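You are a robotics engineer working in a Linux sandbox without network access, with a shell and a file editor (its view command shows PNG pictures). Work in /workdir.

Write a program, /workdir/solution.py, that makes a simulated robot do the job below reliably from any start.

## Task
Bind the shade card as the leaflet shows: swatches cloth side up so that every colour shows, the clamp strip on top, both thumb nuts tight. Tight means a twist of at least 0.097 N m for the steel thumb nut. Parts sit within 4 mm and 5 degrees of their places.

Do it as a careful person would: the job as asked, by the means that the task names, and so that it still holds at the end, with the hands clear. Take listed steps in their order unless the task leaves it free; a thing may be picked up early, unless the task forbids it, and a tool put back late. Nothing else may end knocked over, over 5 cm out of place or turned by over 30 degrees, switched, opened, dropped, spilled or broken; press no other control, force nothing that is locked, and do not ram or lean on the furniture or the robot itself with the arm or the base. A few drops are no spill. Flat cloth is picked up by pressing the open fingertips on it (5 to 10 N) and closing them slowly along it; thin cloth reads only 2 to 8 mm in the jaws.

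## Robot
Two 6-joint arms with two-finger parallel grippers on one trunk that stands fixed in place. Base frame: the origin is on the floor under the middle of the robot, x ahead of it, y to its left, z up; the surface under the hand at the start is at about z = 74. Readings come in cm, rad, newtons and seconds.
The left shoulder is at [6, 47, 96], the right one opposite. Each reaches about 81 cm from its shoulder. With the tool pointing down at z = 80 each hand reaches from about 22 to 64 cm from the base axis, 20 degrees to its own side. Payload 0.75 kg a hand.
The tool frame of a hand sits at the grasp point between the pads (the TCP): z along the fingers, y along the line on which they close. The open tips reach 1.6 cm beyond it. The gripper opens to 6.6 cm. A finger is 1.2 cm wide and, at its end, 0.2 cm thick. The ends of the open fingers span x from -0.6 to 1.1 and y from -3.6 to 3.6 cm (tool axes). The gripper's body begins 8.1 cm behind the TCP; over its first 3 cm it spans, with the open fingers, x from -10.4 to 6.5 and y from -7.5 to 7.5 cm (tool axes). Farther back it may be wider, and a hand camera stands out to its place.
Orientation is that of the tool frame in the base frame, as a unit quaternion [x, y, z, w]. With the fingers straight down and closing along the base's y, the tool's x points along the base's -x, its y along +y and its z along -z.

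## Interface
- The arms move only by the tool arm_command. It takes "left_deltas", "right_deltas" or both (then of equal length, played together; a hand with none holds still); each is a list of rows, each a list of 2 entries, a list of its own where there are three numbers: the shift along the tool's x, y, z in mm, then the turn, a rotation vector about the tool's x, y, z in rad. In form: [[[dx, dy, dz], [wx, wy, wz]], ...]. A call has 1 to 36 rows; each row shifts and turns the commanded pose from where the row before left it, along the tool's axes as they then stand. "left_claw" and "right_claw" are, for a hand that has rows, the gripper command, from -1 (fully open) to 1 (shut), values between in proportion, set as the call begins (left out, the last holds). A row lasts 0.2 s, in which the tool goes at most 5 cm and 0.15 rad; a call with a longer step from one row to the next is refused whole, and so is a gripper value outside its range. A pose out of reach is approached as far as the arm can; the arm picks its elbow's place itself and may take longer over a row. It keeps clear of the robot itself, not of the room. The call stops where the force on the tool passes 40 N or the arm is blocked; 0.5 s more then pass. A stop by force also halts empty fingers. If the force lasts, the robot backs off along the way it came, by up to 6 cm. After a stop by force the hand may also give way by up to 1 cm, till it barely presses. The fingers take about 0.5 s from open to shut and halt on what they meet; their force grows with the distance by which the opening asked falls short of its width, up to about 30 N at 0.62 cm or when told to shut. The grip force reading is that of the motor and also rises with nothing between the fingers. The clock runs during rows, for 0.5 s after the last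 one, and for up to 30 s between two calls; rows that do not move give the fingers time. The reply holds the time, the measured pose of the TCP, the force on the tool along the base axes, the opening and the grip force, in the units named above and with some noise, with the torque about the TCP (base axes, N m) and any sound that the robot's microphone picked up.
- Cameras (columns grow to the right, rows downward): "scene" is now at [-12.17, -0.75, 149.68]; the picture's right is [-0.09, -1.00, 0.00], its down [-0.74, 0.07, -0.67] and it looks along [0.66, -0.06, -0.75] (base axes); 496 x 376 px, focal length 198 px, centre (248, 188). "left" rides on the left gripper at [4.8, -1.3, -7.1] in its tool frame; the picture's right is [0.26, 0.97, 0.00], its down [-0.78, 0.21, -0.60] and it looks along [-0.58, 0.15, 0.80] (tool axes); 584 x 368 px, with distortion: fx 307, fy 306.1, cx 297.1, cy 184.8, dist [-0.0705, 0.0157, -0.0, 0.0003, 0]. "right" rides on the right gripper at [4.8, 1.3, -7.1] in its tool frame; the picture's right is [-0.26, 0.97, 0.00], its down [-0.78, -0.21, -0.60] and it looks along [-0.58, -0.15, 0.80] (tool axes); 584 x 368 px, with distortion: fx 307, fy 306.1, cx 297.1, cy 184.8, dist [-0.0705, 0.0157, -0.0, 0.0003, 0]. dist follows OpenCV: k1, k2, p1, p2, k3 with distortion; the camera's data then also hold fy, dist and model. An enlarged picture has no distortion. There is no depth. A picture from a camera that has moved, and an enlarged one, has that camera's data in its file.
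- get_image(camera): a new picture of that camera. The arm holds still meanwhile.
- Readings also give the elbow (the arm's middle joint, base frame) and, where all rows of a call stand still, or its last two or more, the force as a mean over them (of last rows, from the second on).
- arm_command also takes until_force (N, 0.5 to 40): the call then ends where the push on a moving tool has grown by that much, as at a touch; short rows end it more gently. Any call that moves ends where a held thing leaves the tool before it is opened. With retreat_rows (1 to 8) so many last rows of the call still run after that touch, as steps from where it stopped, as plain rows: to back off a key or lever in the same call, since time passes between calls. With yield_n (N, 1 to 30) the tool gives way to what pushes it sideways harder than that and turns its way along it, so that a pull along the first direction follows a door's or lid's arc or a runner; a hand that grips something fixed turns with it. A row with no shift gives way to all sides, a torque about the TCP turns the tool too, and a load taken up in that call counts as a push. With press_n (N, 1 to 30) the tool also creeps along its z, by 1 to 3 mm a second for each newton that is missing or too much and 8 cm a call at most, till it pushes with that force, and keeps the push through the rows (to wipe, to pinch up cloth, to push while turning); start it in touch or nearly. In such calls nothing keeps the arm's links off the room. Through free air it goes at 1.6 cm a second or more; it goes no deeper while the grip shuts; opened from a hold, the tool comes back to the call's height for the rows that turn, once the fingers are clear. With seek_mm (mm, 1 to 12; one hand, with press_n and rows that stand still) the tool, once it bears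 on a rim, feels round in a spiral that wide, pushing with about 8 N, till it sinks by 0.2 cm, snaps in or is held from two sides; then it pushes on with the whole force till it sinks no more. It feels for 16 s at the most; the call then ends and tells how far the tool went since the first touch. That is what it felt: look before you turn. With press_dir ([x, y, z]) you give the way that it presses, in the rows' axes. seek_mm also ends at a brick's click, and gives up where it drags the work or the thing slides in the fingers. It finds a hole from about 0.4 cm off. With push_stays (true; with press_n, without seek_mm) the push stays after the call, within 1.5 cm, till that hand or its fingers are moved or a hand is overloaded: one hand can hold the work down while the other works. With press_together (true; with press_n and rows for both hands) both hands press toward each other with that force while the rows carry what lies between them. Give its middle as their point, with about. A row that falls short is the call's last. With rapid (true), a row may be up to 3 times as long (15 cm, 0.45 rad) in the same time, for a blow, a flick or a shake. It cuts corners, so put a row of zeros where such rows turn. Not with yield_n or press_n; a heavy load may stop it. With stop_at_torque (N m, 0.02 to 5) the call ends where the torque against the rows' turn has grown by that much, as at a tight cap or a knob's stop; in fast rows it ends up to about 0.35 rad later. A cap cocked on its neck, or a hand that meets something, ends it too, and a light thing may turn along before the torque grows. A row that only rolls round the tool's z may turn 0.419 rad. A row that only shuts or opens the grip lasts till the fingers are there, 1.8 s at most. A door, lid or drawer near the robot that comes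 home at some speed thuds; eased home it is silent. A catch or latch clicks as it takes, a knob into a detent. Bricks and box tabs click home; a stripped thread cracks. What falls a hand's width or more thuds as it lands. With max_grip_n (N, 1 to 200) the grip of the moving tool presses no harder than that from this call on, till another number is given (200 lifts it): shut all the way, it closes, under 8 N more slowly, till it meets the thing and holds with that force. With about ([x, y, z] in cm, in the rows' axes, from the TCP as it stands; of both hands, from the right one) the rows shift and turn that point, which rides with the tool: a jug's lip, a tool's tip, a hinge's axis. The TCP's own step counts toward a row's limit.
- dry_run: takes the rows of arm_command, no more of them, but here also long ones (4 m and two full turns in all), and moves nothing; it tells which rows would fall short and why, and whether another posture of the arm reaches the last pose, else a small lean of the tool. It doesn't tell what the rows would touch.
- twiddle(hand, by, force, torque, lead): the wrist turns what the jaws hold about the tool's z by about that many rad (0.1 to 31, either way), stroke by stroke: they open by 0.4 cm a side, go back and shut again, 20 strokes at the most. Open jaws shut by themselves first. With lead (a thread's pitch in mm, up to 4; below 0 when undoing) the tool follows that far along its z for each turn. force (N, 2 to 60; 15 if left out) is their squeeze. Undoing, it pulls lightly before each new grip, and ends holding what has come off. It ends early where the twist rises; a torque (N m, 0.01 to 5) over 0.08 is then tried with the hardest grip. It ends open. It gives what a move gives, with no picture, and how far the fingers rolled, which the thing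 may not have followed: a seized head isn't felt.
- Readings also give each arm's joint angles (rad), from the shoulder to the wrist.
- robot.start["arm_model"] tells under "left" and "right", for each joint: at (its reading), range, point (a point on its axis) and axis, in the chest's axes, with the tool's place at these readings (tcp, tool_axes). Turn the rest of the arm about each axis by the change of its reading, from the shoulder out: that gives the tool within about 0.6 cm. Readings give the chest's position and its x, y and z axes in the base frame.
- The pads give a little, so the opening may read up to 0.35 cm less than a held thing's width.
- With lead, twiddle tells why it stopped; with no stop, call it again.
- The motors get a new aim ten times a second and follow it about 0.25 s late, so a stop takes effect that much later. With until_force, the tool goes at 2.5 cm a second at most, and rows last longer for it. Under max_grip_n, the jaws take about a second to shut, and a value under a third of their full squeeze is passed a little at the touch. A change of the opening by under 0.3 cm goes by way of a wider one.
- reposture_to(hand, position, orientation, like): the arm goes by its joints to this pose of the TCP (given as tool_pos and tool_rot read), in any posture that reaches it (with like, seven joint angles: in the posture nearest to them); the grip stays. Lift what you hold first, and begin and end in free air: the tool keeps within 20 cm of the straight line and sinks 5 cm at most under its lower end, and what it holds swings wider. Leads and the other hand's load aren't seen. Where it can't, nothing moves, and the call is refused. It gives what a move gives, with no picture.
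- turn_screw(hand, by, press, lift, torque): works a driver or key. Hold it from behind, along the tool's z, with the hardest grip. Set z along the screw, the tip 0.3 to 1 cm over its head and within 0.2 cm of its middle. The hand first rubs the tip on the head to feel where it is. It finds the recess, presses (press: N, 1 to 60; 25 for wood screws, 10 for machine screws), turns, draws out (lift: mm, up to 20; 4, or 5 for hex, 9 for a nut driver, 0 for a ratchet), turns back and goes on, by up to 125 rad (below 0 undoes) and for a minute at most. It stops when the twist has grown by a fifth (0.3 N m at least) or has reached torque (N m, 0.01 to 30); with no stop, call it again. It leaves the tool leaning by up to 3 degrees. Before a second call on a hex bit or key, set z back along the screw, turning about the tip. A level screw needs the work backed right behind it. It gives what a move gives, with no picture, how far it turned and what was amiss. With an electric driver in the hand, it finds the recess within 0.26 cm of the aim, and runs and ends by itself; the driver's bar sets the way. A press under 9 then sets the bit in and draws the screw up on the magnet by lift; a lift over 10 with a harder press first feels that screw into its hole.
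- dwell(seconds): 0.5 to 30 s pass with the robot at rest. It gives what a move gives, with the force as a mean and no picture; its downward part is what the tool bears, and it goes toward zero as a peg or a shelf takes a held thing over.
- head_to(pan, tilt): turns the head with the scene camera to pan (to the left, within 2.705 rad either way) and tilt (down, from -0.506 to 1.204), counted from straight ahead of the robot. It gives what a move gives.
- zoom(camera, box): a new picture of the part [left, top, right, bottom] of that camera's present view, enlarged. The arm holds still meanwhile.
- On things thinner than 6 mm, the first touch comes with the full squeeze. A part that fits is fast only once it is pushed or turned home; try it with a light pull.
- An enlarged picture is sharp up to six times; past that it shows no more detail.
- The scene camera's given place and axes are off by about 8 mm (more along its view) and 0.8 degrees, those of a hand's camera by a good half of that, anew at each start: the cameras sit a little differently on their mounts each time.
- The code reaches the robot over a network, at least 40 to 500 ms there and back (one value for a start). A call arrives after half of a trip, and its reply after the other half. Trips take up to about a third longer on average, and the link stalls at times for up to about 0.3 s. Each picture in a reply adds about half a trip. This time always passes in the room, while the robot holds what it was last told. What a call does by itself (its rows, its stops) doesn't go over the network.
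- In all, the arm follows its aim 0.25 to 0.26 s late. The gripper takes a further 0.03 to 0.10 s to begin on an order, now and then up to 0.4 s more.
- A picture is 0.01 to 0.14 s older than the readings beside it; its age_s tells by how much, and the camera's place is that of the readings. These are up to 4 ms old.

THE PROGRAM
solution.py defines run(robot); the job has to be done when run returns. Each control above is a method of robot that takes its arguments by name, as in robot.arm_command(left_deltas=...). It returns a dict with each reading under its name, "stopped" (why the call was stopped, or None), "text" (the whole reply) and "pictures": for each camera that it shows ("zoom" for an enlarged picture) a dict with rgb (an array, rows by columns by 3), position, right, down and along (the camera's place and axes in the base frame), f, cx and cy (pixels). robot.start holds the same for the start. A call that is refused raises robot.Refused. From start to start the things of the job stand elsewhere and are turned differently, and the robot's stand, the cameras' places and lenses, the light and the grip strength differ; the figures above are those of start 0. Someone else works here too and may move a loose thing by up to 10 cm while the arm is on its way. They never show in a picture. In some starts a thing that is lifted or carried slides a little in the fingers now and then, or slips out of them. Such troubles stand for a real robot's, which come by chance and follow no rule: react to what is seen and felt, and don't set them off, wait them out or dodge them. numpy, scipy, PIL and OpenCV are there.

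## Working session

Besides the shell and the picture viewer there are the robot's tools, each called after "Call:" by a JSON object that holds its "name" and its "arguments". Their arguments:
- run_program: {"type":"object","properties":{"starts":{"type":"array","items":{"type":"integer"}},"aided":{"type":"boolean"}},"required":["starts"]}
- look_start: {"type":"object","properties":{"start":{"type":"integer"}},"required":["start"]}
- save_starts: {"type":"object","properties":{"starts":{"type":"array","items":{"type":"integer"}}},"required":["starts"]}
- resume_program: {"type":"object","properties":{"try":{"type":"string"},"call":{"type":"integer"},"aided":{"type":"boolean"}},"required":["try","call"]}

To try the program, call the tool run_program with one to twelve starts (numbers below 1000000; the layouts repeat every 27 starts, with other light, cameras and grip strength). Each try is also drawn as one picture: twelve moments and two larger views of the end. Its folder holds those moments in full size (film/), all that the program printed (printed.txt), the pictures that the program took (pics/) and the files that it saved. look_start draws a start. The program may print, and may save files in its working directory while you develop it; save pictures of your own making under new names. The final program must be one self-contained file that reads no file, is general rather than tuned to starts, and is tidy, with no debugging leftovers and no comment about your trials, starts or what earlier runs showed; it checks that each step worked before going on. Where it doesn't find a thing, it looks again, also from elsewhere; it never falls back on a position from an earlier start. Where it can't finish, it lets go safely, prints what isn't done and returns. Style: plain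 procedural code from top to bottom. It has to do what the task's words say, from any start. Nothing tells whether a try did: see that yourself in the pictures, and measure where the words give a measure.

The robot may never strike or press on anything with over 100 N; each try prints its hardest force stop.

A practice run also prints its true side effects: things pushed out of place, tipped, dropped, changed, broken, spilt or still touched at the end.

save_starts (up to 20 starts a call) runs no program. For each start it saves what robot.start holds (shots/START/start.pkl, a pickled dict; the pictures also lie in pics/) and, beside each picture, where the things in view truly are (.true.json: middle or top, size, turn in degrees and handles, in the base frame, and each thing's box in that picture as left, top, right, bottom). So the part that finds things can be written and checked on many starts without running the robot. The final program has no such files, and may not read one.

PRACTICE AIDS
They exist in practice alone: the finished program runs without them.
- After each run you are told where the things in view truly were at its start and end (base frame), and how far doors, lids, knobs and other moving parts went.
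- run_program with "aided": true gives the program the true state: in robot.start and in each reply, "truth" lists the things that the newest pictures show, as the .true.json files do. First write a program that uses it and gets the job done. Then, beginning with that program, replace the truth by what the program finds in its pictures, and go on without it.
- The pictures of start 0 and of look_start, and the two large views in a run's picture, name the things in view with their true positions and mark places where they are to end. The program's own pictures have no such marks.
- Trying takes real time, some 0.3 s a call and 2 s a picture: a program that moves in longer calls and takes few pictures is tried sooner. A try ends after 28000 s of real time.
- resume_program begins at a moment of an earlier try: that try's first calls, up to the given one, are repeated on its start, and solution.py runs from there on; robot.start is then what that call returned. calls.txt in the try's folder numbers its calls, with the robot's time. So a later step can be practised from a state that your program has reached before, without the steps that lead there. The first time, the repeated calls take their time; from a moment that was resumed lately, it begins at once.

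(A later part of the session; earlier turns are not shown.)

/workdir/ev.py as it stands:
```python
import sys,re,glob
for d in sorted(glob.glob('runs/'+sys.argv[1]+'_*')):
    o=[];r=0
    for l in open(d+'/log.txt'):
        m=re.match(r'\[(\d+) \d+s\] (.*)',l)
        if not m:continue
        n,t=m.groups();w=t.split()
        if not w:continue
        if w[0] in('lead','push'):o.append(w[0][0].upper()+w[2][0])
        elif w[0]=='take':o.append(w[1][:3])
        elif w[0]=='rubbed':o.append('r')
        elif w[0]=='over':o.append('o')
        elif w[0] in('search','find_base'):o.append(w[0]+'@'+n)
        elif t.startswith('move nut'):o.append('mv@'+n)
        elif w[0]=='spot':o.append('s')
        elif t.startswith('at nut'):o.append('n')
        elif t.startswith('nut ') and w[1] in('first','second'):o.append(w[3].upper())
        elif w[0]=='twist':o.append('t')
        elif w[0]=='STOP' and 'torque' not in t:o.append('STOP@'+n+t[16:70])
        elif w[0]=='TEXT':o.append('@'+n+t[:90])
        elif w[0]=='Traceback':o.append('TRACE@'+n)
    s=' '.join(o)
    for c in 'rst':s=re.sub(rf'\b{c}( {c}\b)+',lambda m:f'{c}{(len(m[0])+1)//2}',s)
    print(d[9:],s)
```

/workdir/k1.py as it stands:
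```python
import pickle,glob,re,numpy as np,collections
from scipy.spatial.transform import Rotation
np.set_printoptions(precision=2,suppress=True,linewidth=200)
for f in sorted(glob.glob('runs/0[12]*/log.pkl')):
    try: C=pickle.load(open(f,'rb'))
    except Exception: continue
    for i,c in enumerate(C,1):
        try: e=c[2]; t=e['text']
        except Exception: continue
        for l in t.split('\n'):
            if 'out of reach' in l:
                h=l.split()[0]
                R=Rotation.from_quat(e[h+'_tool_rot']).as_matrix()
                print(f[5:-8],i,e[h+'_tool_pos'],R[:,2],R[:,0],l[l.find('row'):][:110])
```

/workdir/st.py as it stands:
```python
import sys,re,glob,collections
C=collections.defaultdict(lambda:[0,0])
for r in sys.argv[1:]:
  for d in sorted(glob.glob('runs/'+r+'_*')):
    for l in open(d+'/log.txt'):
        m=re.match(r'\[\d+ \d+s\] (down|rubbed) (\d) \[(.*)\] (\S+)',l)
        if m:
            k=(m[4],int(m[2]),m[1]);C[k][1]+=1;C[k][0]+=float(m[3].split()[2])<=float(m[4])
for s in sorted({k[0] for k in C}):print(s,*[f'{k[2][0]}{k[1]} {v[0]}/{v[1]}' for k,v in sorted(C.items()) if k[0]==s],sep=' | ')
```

```bash
cd /workdir; ls; wc -l src/*.py solution.py
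```

```text
armerr.pkl
armerr.py
armfit.py
bases.pkl
build.py
cols.py
ctl.py
dev.py
dl.py
e.py
e1.py
e2.py
e3.py
e4.py
e5.py
e6.py
e7.py
ed.py
ev.py
f1.py
f2.py
f3.py
f4.py
fing.pkl
fing.py
fric.py
fric2.py
g1.py
g2.py
h1.py
h2.py
h3.py
h4.py
h5.py
k1.py
k2.py
k3.py
m.png
mont.py
names.py
off.py
p3_bak.py
pics
q1.py
q2.py
runs
shots
sm.py
solution.py
src
src_025
src_026
src_028
src_029
src_030
src_031
st.py
start0
t1.py
t10.py
t11.py
t12.py
t13.py
t14.py
t15.py
t16.py
t17.pkl
t17.py
t18.py
t19.py
t2.py
t20.py
t20.txt
t21.py
t22.py
t23.py
t3.py
t4.py
t5.py
t6.py
t7.py
t8.py
t9.py
tips.pkl
tl.py
v0.py
vw.py
x_lib.py
   165 src/p1_base.py
   303 src/p2_arm.py
   441 src/p3_vision.py
   190 src/p4_survey.py
    66 src/p5_nutvision.py
   199 src/p6_tow.py
   234 src/p7_cards.py
   367 src/p8_nuts.py
    31 src/p9_run.py
  2064 solution.py
  4060 total
```

Call:
{"name": "run_program", "arguments": {"starts": [112,137,140,149,201,202,203,204,205,206], "aided": true}}

```text
start 112: the program ran to its end; ended at 1051 s after 424 calls; force stops 0; side effects: none; picture: runs/031_start112/film.png
truly, at the start (base frame, cm): shade card base middle [40.6, 3.5, 77.3], turned 78.0 degrees; blue swatch middle [51.0, -19.3, 76.6], turned -91.0 degrees; red swatch middle [51.9, 20.2, 76.6], turned -91.0 degrees; green swatch middle [50.4, 40.3, 76.6], turned -91.0 degrees; yellow swatch middle [48.3, -8.7, 76.6], turned -91.0 degrees; grey swatch middle [48.2, 30.3, 76.6], turned -91.0 degrees; clamp strip middle [54.8, -30.4, 76.6], turned -91.0 degrees; steel thumb nut middle [57.5, -1.2, 75.9], turned -85.0 degrees; swatch board middle [51.6, 5.7, 75.2], turned -91.0 degrees
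truly, at the end (base frame, cm): shade card base middle [29.8, -0.5, 76.1], turned 173.0 degrees; blue swatch middle [29.7, -0.9, 75.4], turned 173.0 degrees; red swatch middle [29.6, -2.2, 75.7], turned 173.0 degrees; green swatch middle [29.5, -3.6, 76.0], turned 173.0 degrees; yellow swatch middle [29.2, -5.0, 76.3], turned 173.0 degrees; grey swatch middle [29.1, -6.4, 76.6], turned 172.0 degrees; clamp strip middle [28.7, -8.8, 77.0], turned 172.0 degrees; steel thumb nut middle [26.8, -8.6, 78.0], turned 71.0 degrees; steel thumb nut middle [30.8, -9.1, 78.0], turned -130.0 degrees; pink face towel middle [44.4, -52.6, 76.3], its own corners [[52.6, -52.9, 75.7], [50.3, -60.5, 74.7], [46.9, -62.7, 75.8], [36.8, -45.1, 81.9]], 38% lying open; towel basket middle [54.5, -53.6, 77.0], turned -90.0 degrees; green face towel middle [63.2, -53.9, 76.9], its own corners [[57.7, -46.1, 75.7], [62.2, -53.4, 74.7], [71.9, -62.7, 79.5], [63.5, -44.5, 76.9]], 29% lying open
The shade card is bound and both nuts are tight.

start 137: the program ran to its end; ended at 1850 s after 738 calls; force stops 0; side effects: none; picture: runs/031_start137/film.png
truly, at the start (base frame, cm): shade card base middle [57.4, 0.8, 77.3], turned -83.0 degrees; blue swatch middle [55.0, -22.0, 76.6], turned -90.0 degrees; red swatch middle [55.0, 17.5, 76.6], turned -90.0 degrees; green swatch middle [53.0, 37.5, 76.6], turned -90.0 degrees; yellow swatch middle [52.0, -11.5, 76.6], turned -90.0 degrees; grey swatch middle [51.0, 27.5, 76.6], turned -90.0 degrees; clamp strip middle [59.0, -33.0, 76.6], turned -90.0 degrees; steel thumb nut middle [37.5, -35.7, 74.7], turned 88.0 degrees; steel thumb nut middle [67.8, -17.4, 75.9], turned -56.0 degrees; swatch board middle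 [55.0, 3.0, 75.2], turned -90.0 degrees; pink face towel middle [44.4, -52.6, 76.3], its own corners [[52.6, -52.9, 75.7], [50.3, -60.6, 74.7], [46.8, -62.8, 75.8], [36.8, -45.2, 81.9]], 38% lying open
truly, at the end (base frame, cm): shade card base middle [32.5, 5.7, 76.1], turned 2.0 degrees; blue swatch middle [32.5, 6.0, 75.4], turned 2.0 degrees; red swatch middle [32.5, 7.4, 75.7], turned 2.0 degrees; green swatch middle [32.4, 8.8, 76.0], turned 2.0 degrees; yellow swatch middle [32.3, 10.2, 76.3], turned 2.0 degrees; grey swatch middle [32.3, 11.6, 76.6], turned 2.0 degrees; clamp strip middle [32.2, 14.1, 77.0], turned 2.0 degrees; steel thumb nut middle [30.2, 14.1, 78.0], turned 3.0 degrees; steel thumb nut middle [34.2, 14.2, 78.0], turned -50.0 degrees; pink face towel middle [44.4, -52.6, 76.3], its own corners [[52.6, -52.9, 75.7], [50.3, -60.6, 74.7], [46.8, -62.8, 75.8], [36.8, -45.2, 81.9]], 38% lying open; towel basket middle [54.5, -53.6, 77.0], turned -90.0 degrees; green face towel middle [63.2, -54.0, 76.9], its own corners [[57.7, -46.2, 75.7], [62.2, -53.4, 74.7], [71.9, -62.7, 79.5], [63.5, -44.5, 76.9]], 29% lying open
The shade card is bound and both nuts are tight.

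start 140: the program ran to its end; ended at 976 s after 401 calls; force stops 0; side effects: none; picture: runs/031_start140/film.png
truly, at the start (base frame, cm): shade card base middle [50.5, 0.8, 77.3], turned -106.0 degrees; blue swatch middle [53.4, -22.4, 76.6], turned -90.0 degrees; red swatch middle [53.5, 17.1, 76.6], turned -90.0 degrees; green swatch middle [51.5, 37.1, 76.6], turned -90.0 degrees; yellow swatch middle [50.4, -11.9, 76.6], turned -90.0 degrees; grey swatch middle [49.5, 27.1, 76.6], turned -90.0 degrees; clamp strip middle [57.4, -33.4, 76.6], turned -90.0 degrees; steel thumb nut middle [42.0, -10.6, 75.9], turned -108.0 degrees; steel thumb nut middle [65.5, -10.9, 75.9], turned -96.0 degrees; swatch board middle [53.5, 2.6, 75.2], turned -90.0 degrees; pink face towel middle [44.4, -52.6, 76.3], its own corners [[52.6, -52.9, 75.7], [50.3, -60.5, 74.7], [46.9, -62.7, 75.8], [36.8, -45.1, 81.9]], 38% lying open
truly, at the end (base frame, cm): shade card base middle [31.0, -0.6, 76.1], turned 171.0 degrees; blue swatch middle [31.0, -0.8, 75.4], turned 171.0 degrees; red swatch middle [30.8, -2.2, 75.7], turned 171.0 degrees; green swatch middle [30.6, -3.6, 76.0], turned 171.0 degrees; yellow swatch middle [30.4, -5.0, 76.3], turned 171.0 degrees; grey swatch middle [30.1, -6.4, 76.6], turned 171.0 degrees; clamp strip middle [29.8, -8.9, 77.0], turned 171.0 degrees; steel thumb nut middle [31.7, -9.2, 78.0], turned -88.0 degrees; steel thumb nut middle [27.8, -8.6, 78.0], turned -77.0 degrees; pink face towel middle [44.4, -52.6, 76.3], its own corners [[52.6, -52.9, 75.7], [50.3, -60.5, 74.7], [46.9, -62.7, 75.8], [36.8, -45.1, 81.9]], 38% lying open; towel basket middle [54.5, -53.6, 77.0], turned -90.0 degrees; green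 face towel middle [63.2, -53.9, 76.9], its own corners [[57.7, -46.1, 75.7], [62.2, -53.4, 74.7], [71.9, -62.7, 79.5], [63.5, -44.5, 76.9]], 29% lying open
The shade card is bound and both nuts are tight.

start 149: the program ran to its end; ended at 1121 s after 425 calls; force stops 0; side effects: none; picture: runs/031_start149/film.png
truly, at the start (base frame, cm): shade card base middle [46.2, 2.7, 77.3], turned -92.0 degrees; blue swatch middle [55.0, -22.0, 76.6], turned -90.0 degrees; red swatch middle [55.0, 17.5, 76.6], turned -90.0 degrees; green swatch middle [53.0, 37.5, 76.6], turned -90.0 degrees; yellow swatch middle [52.0, -11.5, 76.6], turned -90.0 degrees; grey swatch middle [51.0, 27.5, 76.6], turned -90.0 degrees; clamp strip middle [59.0, -33.0, 76.6], turned -90.0 degrees; steel thumb nut middle [59.5, -28.0, 75.9], turned -99.0 degrees; swatch board middle [55.0, 3.0, 75.2], turned -90.0 degrees; pink face towel middle [44.4, -52.6, 76.3], its own corners [[52.6, -52.9, 75.7], [50.3, -60.6, 74.7], [46.8, -62.8, 75.8], [36.8, -45.2, 81.9]], 38% lying open
truly, at the end (base frame, cm): shade card base middle [31.2, -1.7, 76.1], turned 171.0 degrees; blue swatch middle [31.1, -2.0, 75.4], turned 171.0 degrees; red swatch middle [31.0, -3.4, 75.7], turned 171.0 degrees; green swatch middle [30.8, -4.8, 76.0], turned 170.0 degrees; yellow swatch middle [30.5, -6.2, 76.3], turned 170.0 degrees; grey swatch middle [30.3, -7.5, 76.6], turned 170.0 degrees; clamp strip middle [29.9, -10.0, 77.0], turned 170.0 degrees; steel thumb nut middle [27.9, -9.7, 78.0], turned -69.0 degrees; steel thumb nut middle [31.8, -10.4, 78.0], turned 41.0 degrees; pink face towel middle [44.4, -52.6, 76.3], its own corners [[52.6, -52.9, 75.7], [50.3, -60.6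, 74.7], [46.8, -62.8, 75.8], [36.8, -45.2, 81.9]], 38% lying open; towel basket middle [54.5, -53.6, 77.0], turned -90.0 degrees; green face towel middle [63.2, -54.0, 76.9], its own corners [[57.7, -46.2, 75.7], [62.2, -53.4, 74.7], [71.9, -62.7, 79.5], [63.5, -44.5, 76.9]], 29% lying open
The shade card is bound and both nuts are tight.

start 201: the program ran to its end; ended at 888 s after 377 calls; force stops 0; side effects: none; picture: runs/031_start201/film.png
truly, at the start (base frame, cm): shade card base middle [41.6, 7.5, 77.3], turned 110.0 degrees; blue swatch middle [53.9, -18.7, 76.6], turned -90.0 degrees; red swatch middle [53.9, 20.8, 76.6], turned -90.0 degrees; green swatch middle [51.9, 40.8, 76.6], turned -90.0 degrees; yellow swatch middle [50.9, -8.2, 76.6], turned -90.0 degrees; grey swatch middle [49.9, 30.8, 76.6], turned -90.0 degrees; clamp strip middle [57.9, -29.7, 76.6], turned -90.0 degrees; steel thumb nut middle [42.2, -5.0, 75.9], turned 27.0 degrees; steel thumb nut middle [38.1, -11.7, 75.9], turned 71.0 degrees; swatch board middle [53.9, 6.3, 75.2], turned -90.0 degrees
truly, at the end (base frame, cm): shade card base middle [30.1, -0.8, 76.1], turned 166.0 degrees; blue swatch middle [30.0, -1.1, 75.4], turned 166.0 degrees; red swatch middle [29.7, -2.5, 75.7], turned 166.0 degrees; green swatch middle [29.4, -3.8, 76.0], turned 166.0 degrees; yellow swatch middle [29.1, -5.2, 76.3], turned 166.0 degrees; grey swatch middle [28.8, -6.6, 76.6], turned 166.0 degrees; clamp strip middle [28.2, -9.0, 77.0], turned 166.0 degrees; steel thumb nut middle [30.1, -9.4, 78.0], turned 48.0 degrees; steel thumb nut middle [26.2, -8.5, 78.0], turned 78.0 degrees; pink face towel middle [44.4, -52.6, 76.3], its own corners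 [[52.6, -52.9, 75.7], [50.3, -60.5, 74.7], [46.9, -62.7, 75.8], [36.8, -45.1, 81.9]], 38% lying open; towel basket middle [54.5, -53.6, 77.0], turned -90.0 degrees; green face towel middle [63.2, -53.9, 76.9], its own corners [[57.7, -46.1, 75.7], [62.2, -53.4, 74.7], [71.9, -62.7, 79.5], [63.5, -44.5, 76.9]], 29% lying open
The shade card is bound and both nuts are tight.

start 202: the program ran to its end; ended at 1047 s after 410 calls; force stops 0; side effects: none; picture: runs/031_start202/film.png
truly, at the start (base frame, cm): shade card base middle [33.6, -4.4, 76.9], turned 12.0 degrees; blue swatch middle [53.3, -19.1, 76.6], turned -91.0 degrees; red swatch middle [54.1, 20.4, 76.6], turned -91.0 degrees; green swatch middle [52.5, 40.4, 76.6], turned -91.0 degrees; yellow swatch middle [50.5, -8.5, 76.6], turned -91.0 degrees; grey swatch middle [50.3, 30.5, 76.6], turned -91.0 degrees; clamp strip middle [57.1, -30.2, 76.6], turned -91.0 degrees; steel thumb nut middle [61.1, -36.8, 75.9], turned 48.0 degrees; swatch board middle [53.8, 5.9, 75.2], turned -91.0 degrees; pink face towel middle [44.4, -52.6, 76.3], its own corners [[52.6, -52.9, 75.7], [50.3, -60.5, 74.7], [46.9, -62.7, 75.8], [36.8, -45.1, 81.9]], 38% lying open; towel basket middle [54.5, -53.6, 77.0], turned -90.0 degrees
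truly, at the end (base frame, cm): shade card base middle [30.2, -1.5, 76.1], turned 10.0 degrees; blue swatch middle [30.2, -1.2, 75.4], turned 10.0 degrees; red swatch middle [29.9, 0.2, 75.7], turned 10.0 degrees; green swatch middle [29.6, 1.5, 76.0], turned 10.0 degrees; yellow swatch middle [29.4, 2.9, 76.3], turned 9.0 degrees; grey swatch middle [29.2, 4.3, 76.6], turned 10.0 degrees; clamp strip middle [28.8, 6.7, 77.0], turned 8.0 degrees; steel thumb nut middle [30.8, 7.1, 78.0], turned -143.0 degrees; steel thumb nut middle [26.8, 6.4, 78.0], turned 161.0 degrees; pink face towel middle [44.4, -52.6, 76.3], its own corners [[52.6, -52.9, 75.7], [50.3, -60.5, 74.7], [46.9, -62.7, 75.8], [36.8, -45.1, 81.9]], 38% lying open; towel basket middle [54.5, -53.6, 77.0], turned -90.0 degrees; green face towel middle [63.2, -53.9, 76.9], its own corners [[57.7, -46.1, 75.7], [62.2, -53.4, 74.7], [71.9, -62.7, 79.5], [63.5, -44.5, 76.9]], 29% lying open
The shade card is bound and both nuts are tight.

start 203: the program ran to its end; ended at 1002 s after 428 calls; force stops 0; side effects: none; picture: runs/031_start203/film.png
truly, at the start (base frame, cm): shade card base middle [46.2, 2.7, 77.3], turned -92.0 degrees; blue swatch middle [55.0, -22.0, 76.6], turned -90.0 degrees; red swatch middle [55.0, 17.5, 76.6], turned -90.0 degrees; green swatch middle [53.0, 37.5, 76.6], turned -90.0 degrees; yellow swatch middle [52.0, -11.5, 76.6], turned -90.0 degrees; grey swatch middle [51.0, 27.5, 76.6], turned -90.0 degrees; clamp strip middle [59.0, -33.0, 76.6], turned -90.0 degrees; steel thumb nut middle [59.5, -28.0, 75.9], turned -99.0 degrees; steel thumb nut middle [58.2, -5.1, 75.9], turned -4.0 degrees; swatch board middle [55.0, 3.0, 75.2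], turned -90.0 degrees
truly, at the end (base frame, cm): shade card base middle [32.0, -2.7, 76.1], turned 169.0 degrees; blue swatch middle [32.0, -3.0, 75.4], turned 169.0 degrees; red swatch middle [31.7, -4.3, 75.7], turned 169.0 degrees; green swatch middle [31.4, -5.8, 76.0], turned 168.0 degrees; yellow swatch middle [31.2, -7.1, 76.3], turned 168.0 degrees; grey swatch middle [30.8, -8.4, 76.6], turned 169.0 degrees; clamp strip middle [30.3, -10.9, 77.0], turned 168.0 degrees; steel thumb nut middle [28.4, -10.5, 78.0], turned -43.0 degrees; steel thumb nut middle [32.3, -11.3, 78.0], turned -41.0 degrees; pink face towel middle [44.4, -52.6, 76.3], its own corners [[52.6, -52.9, 75.7], [50.3, -60.6, 74.7], [46.8, -62.8, 75.8], [36.8, -45.2, 81.9]], 38% lying open; towel basket middle [54.5, -53.6, 77.0], turned -90.0 degrees; green face towel middle [63.2, -54.0, 76.9], its own corners [[57.7, -46.2, 75.7], [62.2, -53.4, 74.7], [71.9, -62.7, 79.5], [63.5, -44.5, 76.9]], 29% lying open
The shade card is bound and both nuts are tight.

start 204: the program ran to its end; ended at 1068 s after 441 calls; force stops 0; side effects: none; picture: runs/031_start204/film.png
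truly, at the start (base frame, cm): shade card base middle [55.0, 3.0, 77.3], turned -90.0 degrees; blue swatch middle [55.0, -22.0, 76.6], turned -90.0 degrees; red swatch middle [55.0, 17.5, 76.6], turned -90.0 degrees; green swatch middle [53.0, 37.5, 76.6], turned -90.0 degrees; yellow swatch middle [52.0, -11.5, 76.6], turned -90.0 degrees; grey swatch middle [51.0, 27.5, 76.6], turned -90.0 degrees; clamp strip middle [59.0, -33.0, 76.6], turned -90.0 degrees; steel thumb nut middle [41.1, -26.0, 75.9], turned -168.0 degrees; swatch board middle [55.0, 3.0, 75.2], turned -90.0 degrees; pink face towel middle [44.4, -52.6, 76.3], its own corners [[52.6, -52.9, 75.7], [50.3, -60.6, 74.7], [46.8, -62.8, 75.8], [36.8, -45.2, 81.9]], 38% lying open
truly, at the end (base frame, cm): shade card base middle [31.3, -1.3, 76.1], turned 168.0 degrees; blue swatch middle [31.2, -1.6, 75.4], turned 168.0 degrees; red swatch middle [30.9, -3.0, 75.7], turned 168.0 degrees; green swatch middle [30.7, -4.4, 76.0], turned 168.0 degrees; yellow swatch middle [30.4, -5.8, 76.3], turned 168.0 degrees; grey swatch middle [30.0, -7.1, 76.6], turned 168.0 degrees; clamp strip middle [29.5, -9.5, 77.0], turned 168.0 degrees; steel thumb nut middle [27.6, -9.1, 78.0], turned -156.0 degrees; steel thumb nut middle [31.5, -9.9, 78.0], turned 78.0 degrees; pink face towel middle [44.4, -52.6, 76.3], its own corners [[52.6, -52.9, 75.7], [50.3, -60.6, 74.7], [46.8, -62.8, 75.8], [36.8, -45.2, 81.9]], 38% lying open; towel basket middle [54.5, -53.6, 77.0], turned -90.0 degrees; green face towel middle [63.2, -54.0, 76.9], its own corners [[57.7, -46.2, 75.7], [62.2, -53.4, 74.7], [71.9, -62.7, 79.5], [63.5, -44.5, 76.9]], 29% lying open
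The shade card is bound and both nuts are tight.

start 205: the program ran to its end; ended at 1083 s after 447 calls; force stops 0; side effects: none; picture: runs/031_start205/film.png
truly, at the start (base frame, cm): shade card base middle [51.6, 8.1, 77.3], turned -93.0 degrees; blue swatch middle [54.0, -19.9, 76.6], turned -89.0 degrees; red swatch middle [53.1, 19.6, 76.6], turned -89.0 degrees; green swatch middle [50.7, 39.5, 76.6], turned -89.0 degrees; yellow swatch middle [50.8, -9.5, 76.6], turned -89.0 degrees; grey swatch middle [48.9, 29.5, 76.6], turned -89.0 degrees; clamp strip middle [58.3, -30.8, 76.6], turned -89.0 degrees; steel thumb nut middle [50.0, -3.2, 75.9], turned -79.0 degrees; steel thumb nut middle [42.1, -38.3, 75.9], turned -127.0 degrees; pink face towel middle [44.4, -52.6, 76.3], its own corners [[52.6, -52.9, 75.7], [50.3, -60.5, 74.7], [46.8, -62.8, 75.8], [36.8, -45.2, 81.9]], 38% lying open; swatch board middle [53.5, 5.1, 75.2], turned -89.0 degrees; towel basket middle [54.5, -53.6, 77.0], turned -90.0 degrees
truly, at the end (base frame, cm): shade card base middle [30.2, -0.1, 76.1], turned 177.0 degrees; blue swatch middle [30.1, -0.4, 75.4], turned 177.0 degrees; red swatch middle [30.2, -1.8, 75.7], turned 176.0 degrees; green swatch middle [30.1, -3.2, 76.0], turned 176.0 degrees; yellow swatch middle [29.9, -4.6, 76.3], turned 176.0 degrees; grey swatch middle [30.0, -6.0, 76.6], turned 176.0 degrees; clamp strip middle [29.7, -8.4, 77.0], turned 176.0 degrees; steel thumb nut middle [27.7, -8.3, 78.0], turned -87.0 degrees; steel thumb nut middle [31.7, -8.6, 78.0], turned -72.0 degrees; pink face towel middle [44.4, -52.6, 76.3], its own corners [[52.6, -52.9, 75.7], [50.3, -60.5, 74.7], [46.8, -62.8, 75.8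], [36.8, -45.2, 81.9]], 38% lying open; towel basket middle [54.5, -53.6, 77.0], turned -90.0 degrees; green face towel middle [63.2, -53.9, 76.9], its own corners [[57.7, -46.2, 75.7], [62.2, -53.4, 74.7], [71.9, -62.7, 79.5], [63.5, -44.5, 76.9]], 29% lying open
The shade card is bound and both nuts are tight.

start 206: the program ran to its end; ended at 1028 s after 415 calls; force stops 0; side effects: none; picture: runs/031_start206/film.png
truly, at the start (base frame, cm): shade card base middle [44.7, 2.5, 77.3], turned 96.0 degrees; blue swatch middle [51.5, -21.2, 76.6], turned -91.0 degrees; red swatch middle [52.1, 18.3, 76.6], turned -91.0 degrees; green swatch middle [50.3, 38.3, 76.6], turned -91.0 degrees; yellow swatch middle [48.7, -10.7, 76.6], turned -91.0 degrees; grey swatch middle [48.2, 28.4, 76.6], turned -91.0 degrees; clamp strip middle [55.4, -32.2, 76.6], turned -91.0 degrees; steel thumb nut middle [49.1, -38.1, 75.9], turned -29.0 degrees; steel thumb nut middle [57.8, -10.1, 75.9], turned 20.0 degrees; swatch board middle [51.9, 3.8, 75.2], turned -91.0 degrees; pink face towel middle [44.4, -52.6, 76.3], its own corners [[52.6, -52.9, 75.7], [50.3, -60.5, 74.7], [46.8, -62.8, 75.8], [36.8, -45.2, 81.9]], 38% lying open
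truly, at the end (base frame, cm): shade card base middle [30.8, -0.8, 76.1], turned 177.0 degrees; blue swatch middle [30.8, -1.1, 75.4], turned 177.0 degrees; red swatch middle [30.7, -2.4, 75.7], turned 177.0 degrees; green swatch middle [30.6, -3.9, 76.0], turned 177.0 degrees; yellow swatch middle [30.6, -5.3, 76.3], turned 177.0 degrees; grey swatch middle [30.5, -6.7, 76.6], turned 177.0 degrees; clamp strip middle [30.4, -9.1, 77.0], turned 177.0 degrees; steel thumb nut middle [32.3, -9.3, 78.0], turned 54.0 degrees; steel thumb nut middle [28.3, -9.0, 78.0], turned 24.0 degrees; pink face towel middle [44.4, -52.6, 76.3], its own corners [[52.6, -52.9, 75.7], [50.3, -60.5, 74.7], [46.8, -62.8, 75.8], [36.8, -45.2, 81.9]], 38% lying open; towel basket middle [54.5, -53.6, 77.0], turned -90.0 degrees; green face towel middle [63.2, -53.9, 76.9], its own corners [[57.7, -46.2, 75.7], [62.2, -53.4, 74.7], [71.9, -62.7, 79.5], [63.5, -44.5, 76.9]], 29% lying open
The shade card is bound and both nuts are tight.
```

```bash
cd /workdir; python ev.py 031 | cut -c1-220 | head -90; python st.py 031 | tail -20; python k1.py | tail -12
```

```text
start112 find_base@33 Lr Lr Pr blu o red STOP@98 stopped in row 10 (left hand): the held thing left th search@105 red o r2 gre o r2 yel o gre o r2 str o mv@230 n n o SEATED t6 n o SEATED t2 SEATED t6
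start137 find_base@33 Ll Ll Ll blu o red o r gre o r yel o r2 gre o r3 o r3 o r3 o r3 o r3 gre gre o r str o mv@352 n STOP@360 stopped in row 10 (right hand): the held thing left t mv@366 n mv@381 n n o r2 n o SPINNING m
start140 find_base@33 Lr Lr blu o red o r gre o r yel o gre o r str o r n o SEATED t7 mv@286 n n o SEATED t7 SEATED t9
start149 find_base@33 mv@37 n Ll Ll blu o red o r gre o r2 yel o gre o str o r n o SEATED t8 n o SEATED t2 SEATED t9
start201 find_base@33 Lr Pr blu o red o gre o r yel o gre o r2 str o n o SEATED t7 n o SEATED t2 SEATED t7
start202 find_base@33 Pr Lr blu o r2 red o r gre o yel o r gre o str o r mv@196 n n o SEATED t2 mv@297 n s n o SEATED t2 SEATED t2
start203 find_base@33 mv@37 n Ll Ll Ll blu o red o gre o yel o r2 gre o str o n o SEATED t4 n o SEATED t8 SEATED t5
start204 find_base@33 mv@37 n Ll Ll Ll blu o red o r2 gre o r yel o gre o r2 str o n o r SEATED t12 n o SEATED t2 SEATED t12
start205 find_base@33 Ll Ll Ll blu o red STOP@99 stopped in row 14 (left hand): the held thing left th search@106 red o r gre o r yel o gre o r str o r n o SEATED STOP@303 stopped in row 4 (right hand): the held thing le
start206 find_base@33 Lr Pr Pr blu o red o r2 gre o yel o gre o r str o n o SEATED t3 mv@303 n n o SEATED t2 SEATED t5
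0.35 | d0 43/65 | r0 20/22 | d1 2/2
0.50 | d0 20/22 | r0 1/2 | d1 0/1 | r1 1/1
0.58 | d0 42/65 | r0 17/23 | d1 0/6 | r1 1/6 | d2 0/5 | r2 0/5
025_start20 1121 [30.79, 9.21, 83.54] [ 0.09  0.06 -0.99] [ 0.37 -0.93 -0.03] row 1 (row 1: joint 6 at its end (1 is at the shoulder); short by 0.6 cm and 0.14 rad)
025_start20 1134 [26.64, 40.91, 81.74] [ 0.14 -0.09 -0.99] [0.96 0.24 0.12] row 8 (row 8: the arm would meet the robot's body; short by 1.2 cm and 0.017 rad)
025_start20 1144 [70.34, 17.29, 80.85] [ 0.47 -0.28 -0.84] [0.88 0.18 0.44] row 25 (row 25: joint 2 at its end (1 is at the shoulder); short by 1.0 cm and 0.017 rad)
025_start20 1146 [70.77, 17.43, 81.8] [ 0.48 -0.28 -0.83] [0.88 0.18 0.45] row 1 (row 1: joint 2 at its end (1 is at the shoulder); short by 3.0 cm and 0.052 rad)
025_start20 1150 [70.2, 17.73, 78.82] [ 0.47 -0.28 -0.84] [0.88 0.18 0.43] row 1 (row 1: joint 2 at its end (1 is at the shoulder); short by 2.1 cm and 0.017 rad)
025_start20 1154 [65.28, 20.8, 76.74] [ 0.44 -0.25 -0.86] [0.9 0.2 0.4] row 2 (row 2: joint 2 at its end (1 is at the shoulder); short by 0.4 cm and 0.0 rad)
025_start20 1172 [20.39, -16.13, 84.09] [ 0.04  0.14 -0.99] [0.8  0.59 0.12] row 24 (row 24: the arm would meet the robot's body; short by 0.6 cm and 0.0 rad)
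025_start20 1185 [20.78, 4.02, 83.27] [ 0.1  -0.35 -0.93] [ 0.74 -0.6   0.3 ] row 27 (row 27: the arm would meet the robot's body; short by 0.8 cm and 0.0 rad)
026_start10 337 [33.34, -26.66, 75.8] [ 0.51  0.05 -0.86] [0.84 0.2  0.51] row 1 (row 1: the arm would meet the robot's body; short by 0.9 cm and 0.0 rad)
026_start10 338 [33.32, -26.68, 75.81] [ 0.51  0.05 -0.86] [0.84 0.2  0.51] row 1 (row 1: the arm would meet the robot's body; short by 1.9 cm and 0.017 rad)
026_start10 339 [33.3, -26.69, 75.81] [ 0.51  0.05 -0.86] [0.84 0.2  0.51] row 1 (row 1: the arm would meet the robot's body; short by 1.8 cm and 0.017 rad)
028_start112 42 [26.61, 7.03, 78.05] [ 0.33  0.03 -0.94] [-0.93 -0.15 -0.33] row 19 (row 19: the arm would meet the robot's body; short by 0.5 cm and 0.0 rad)
```

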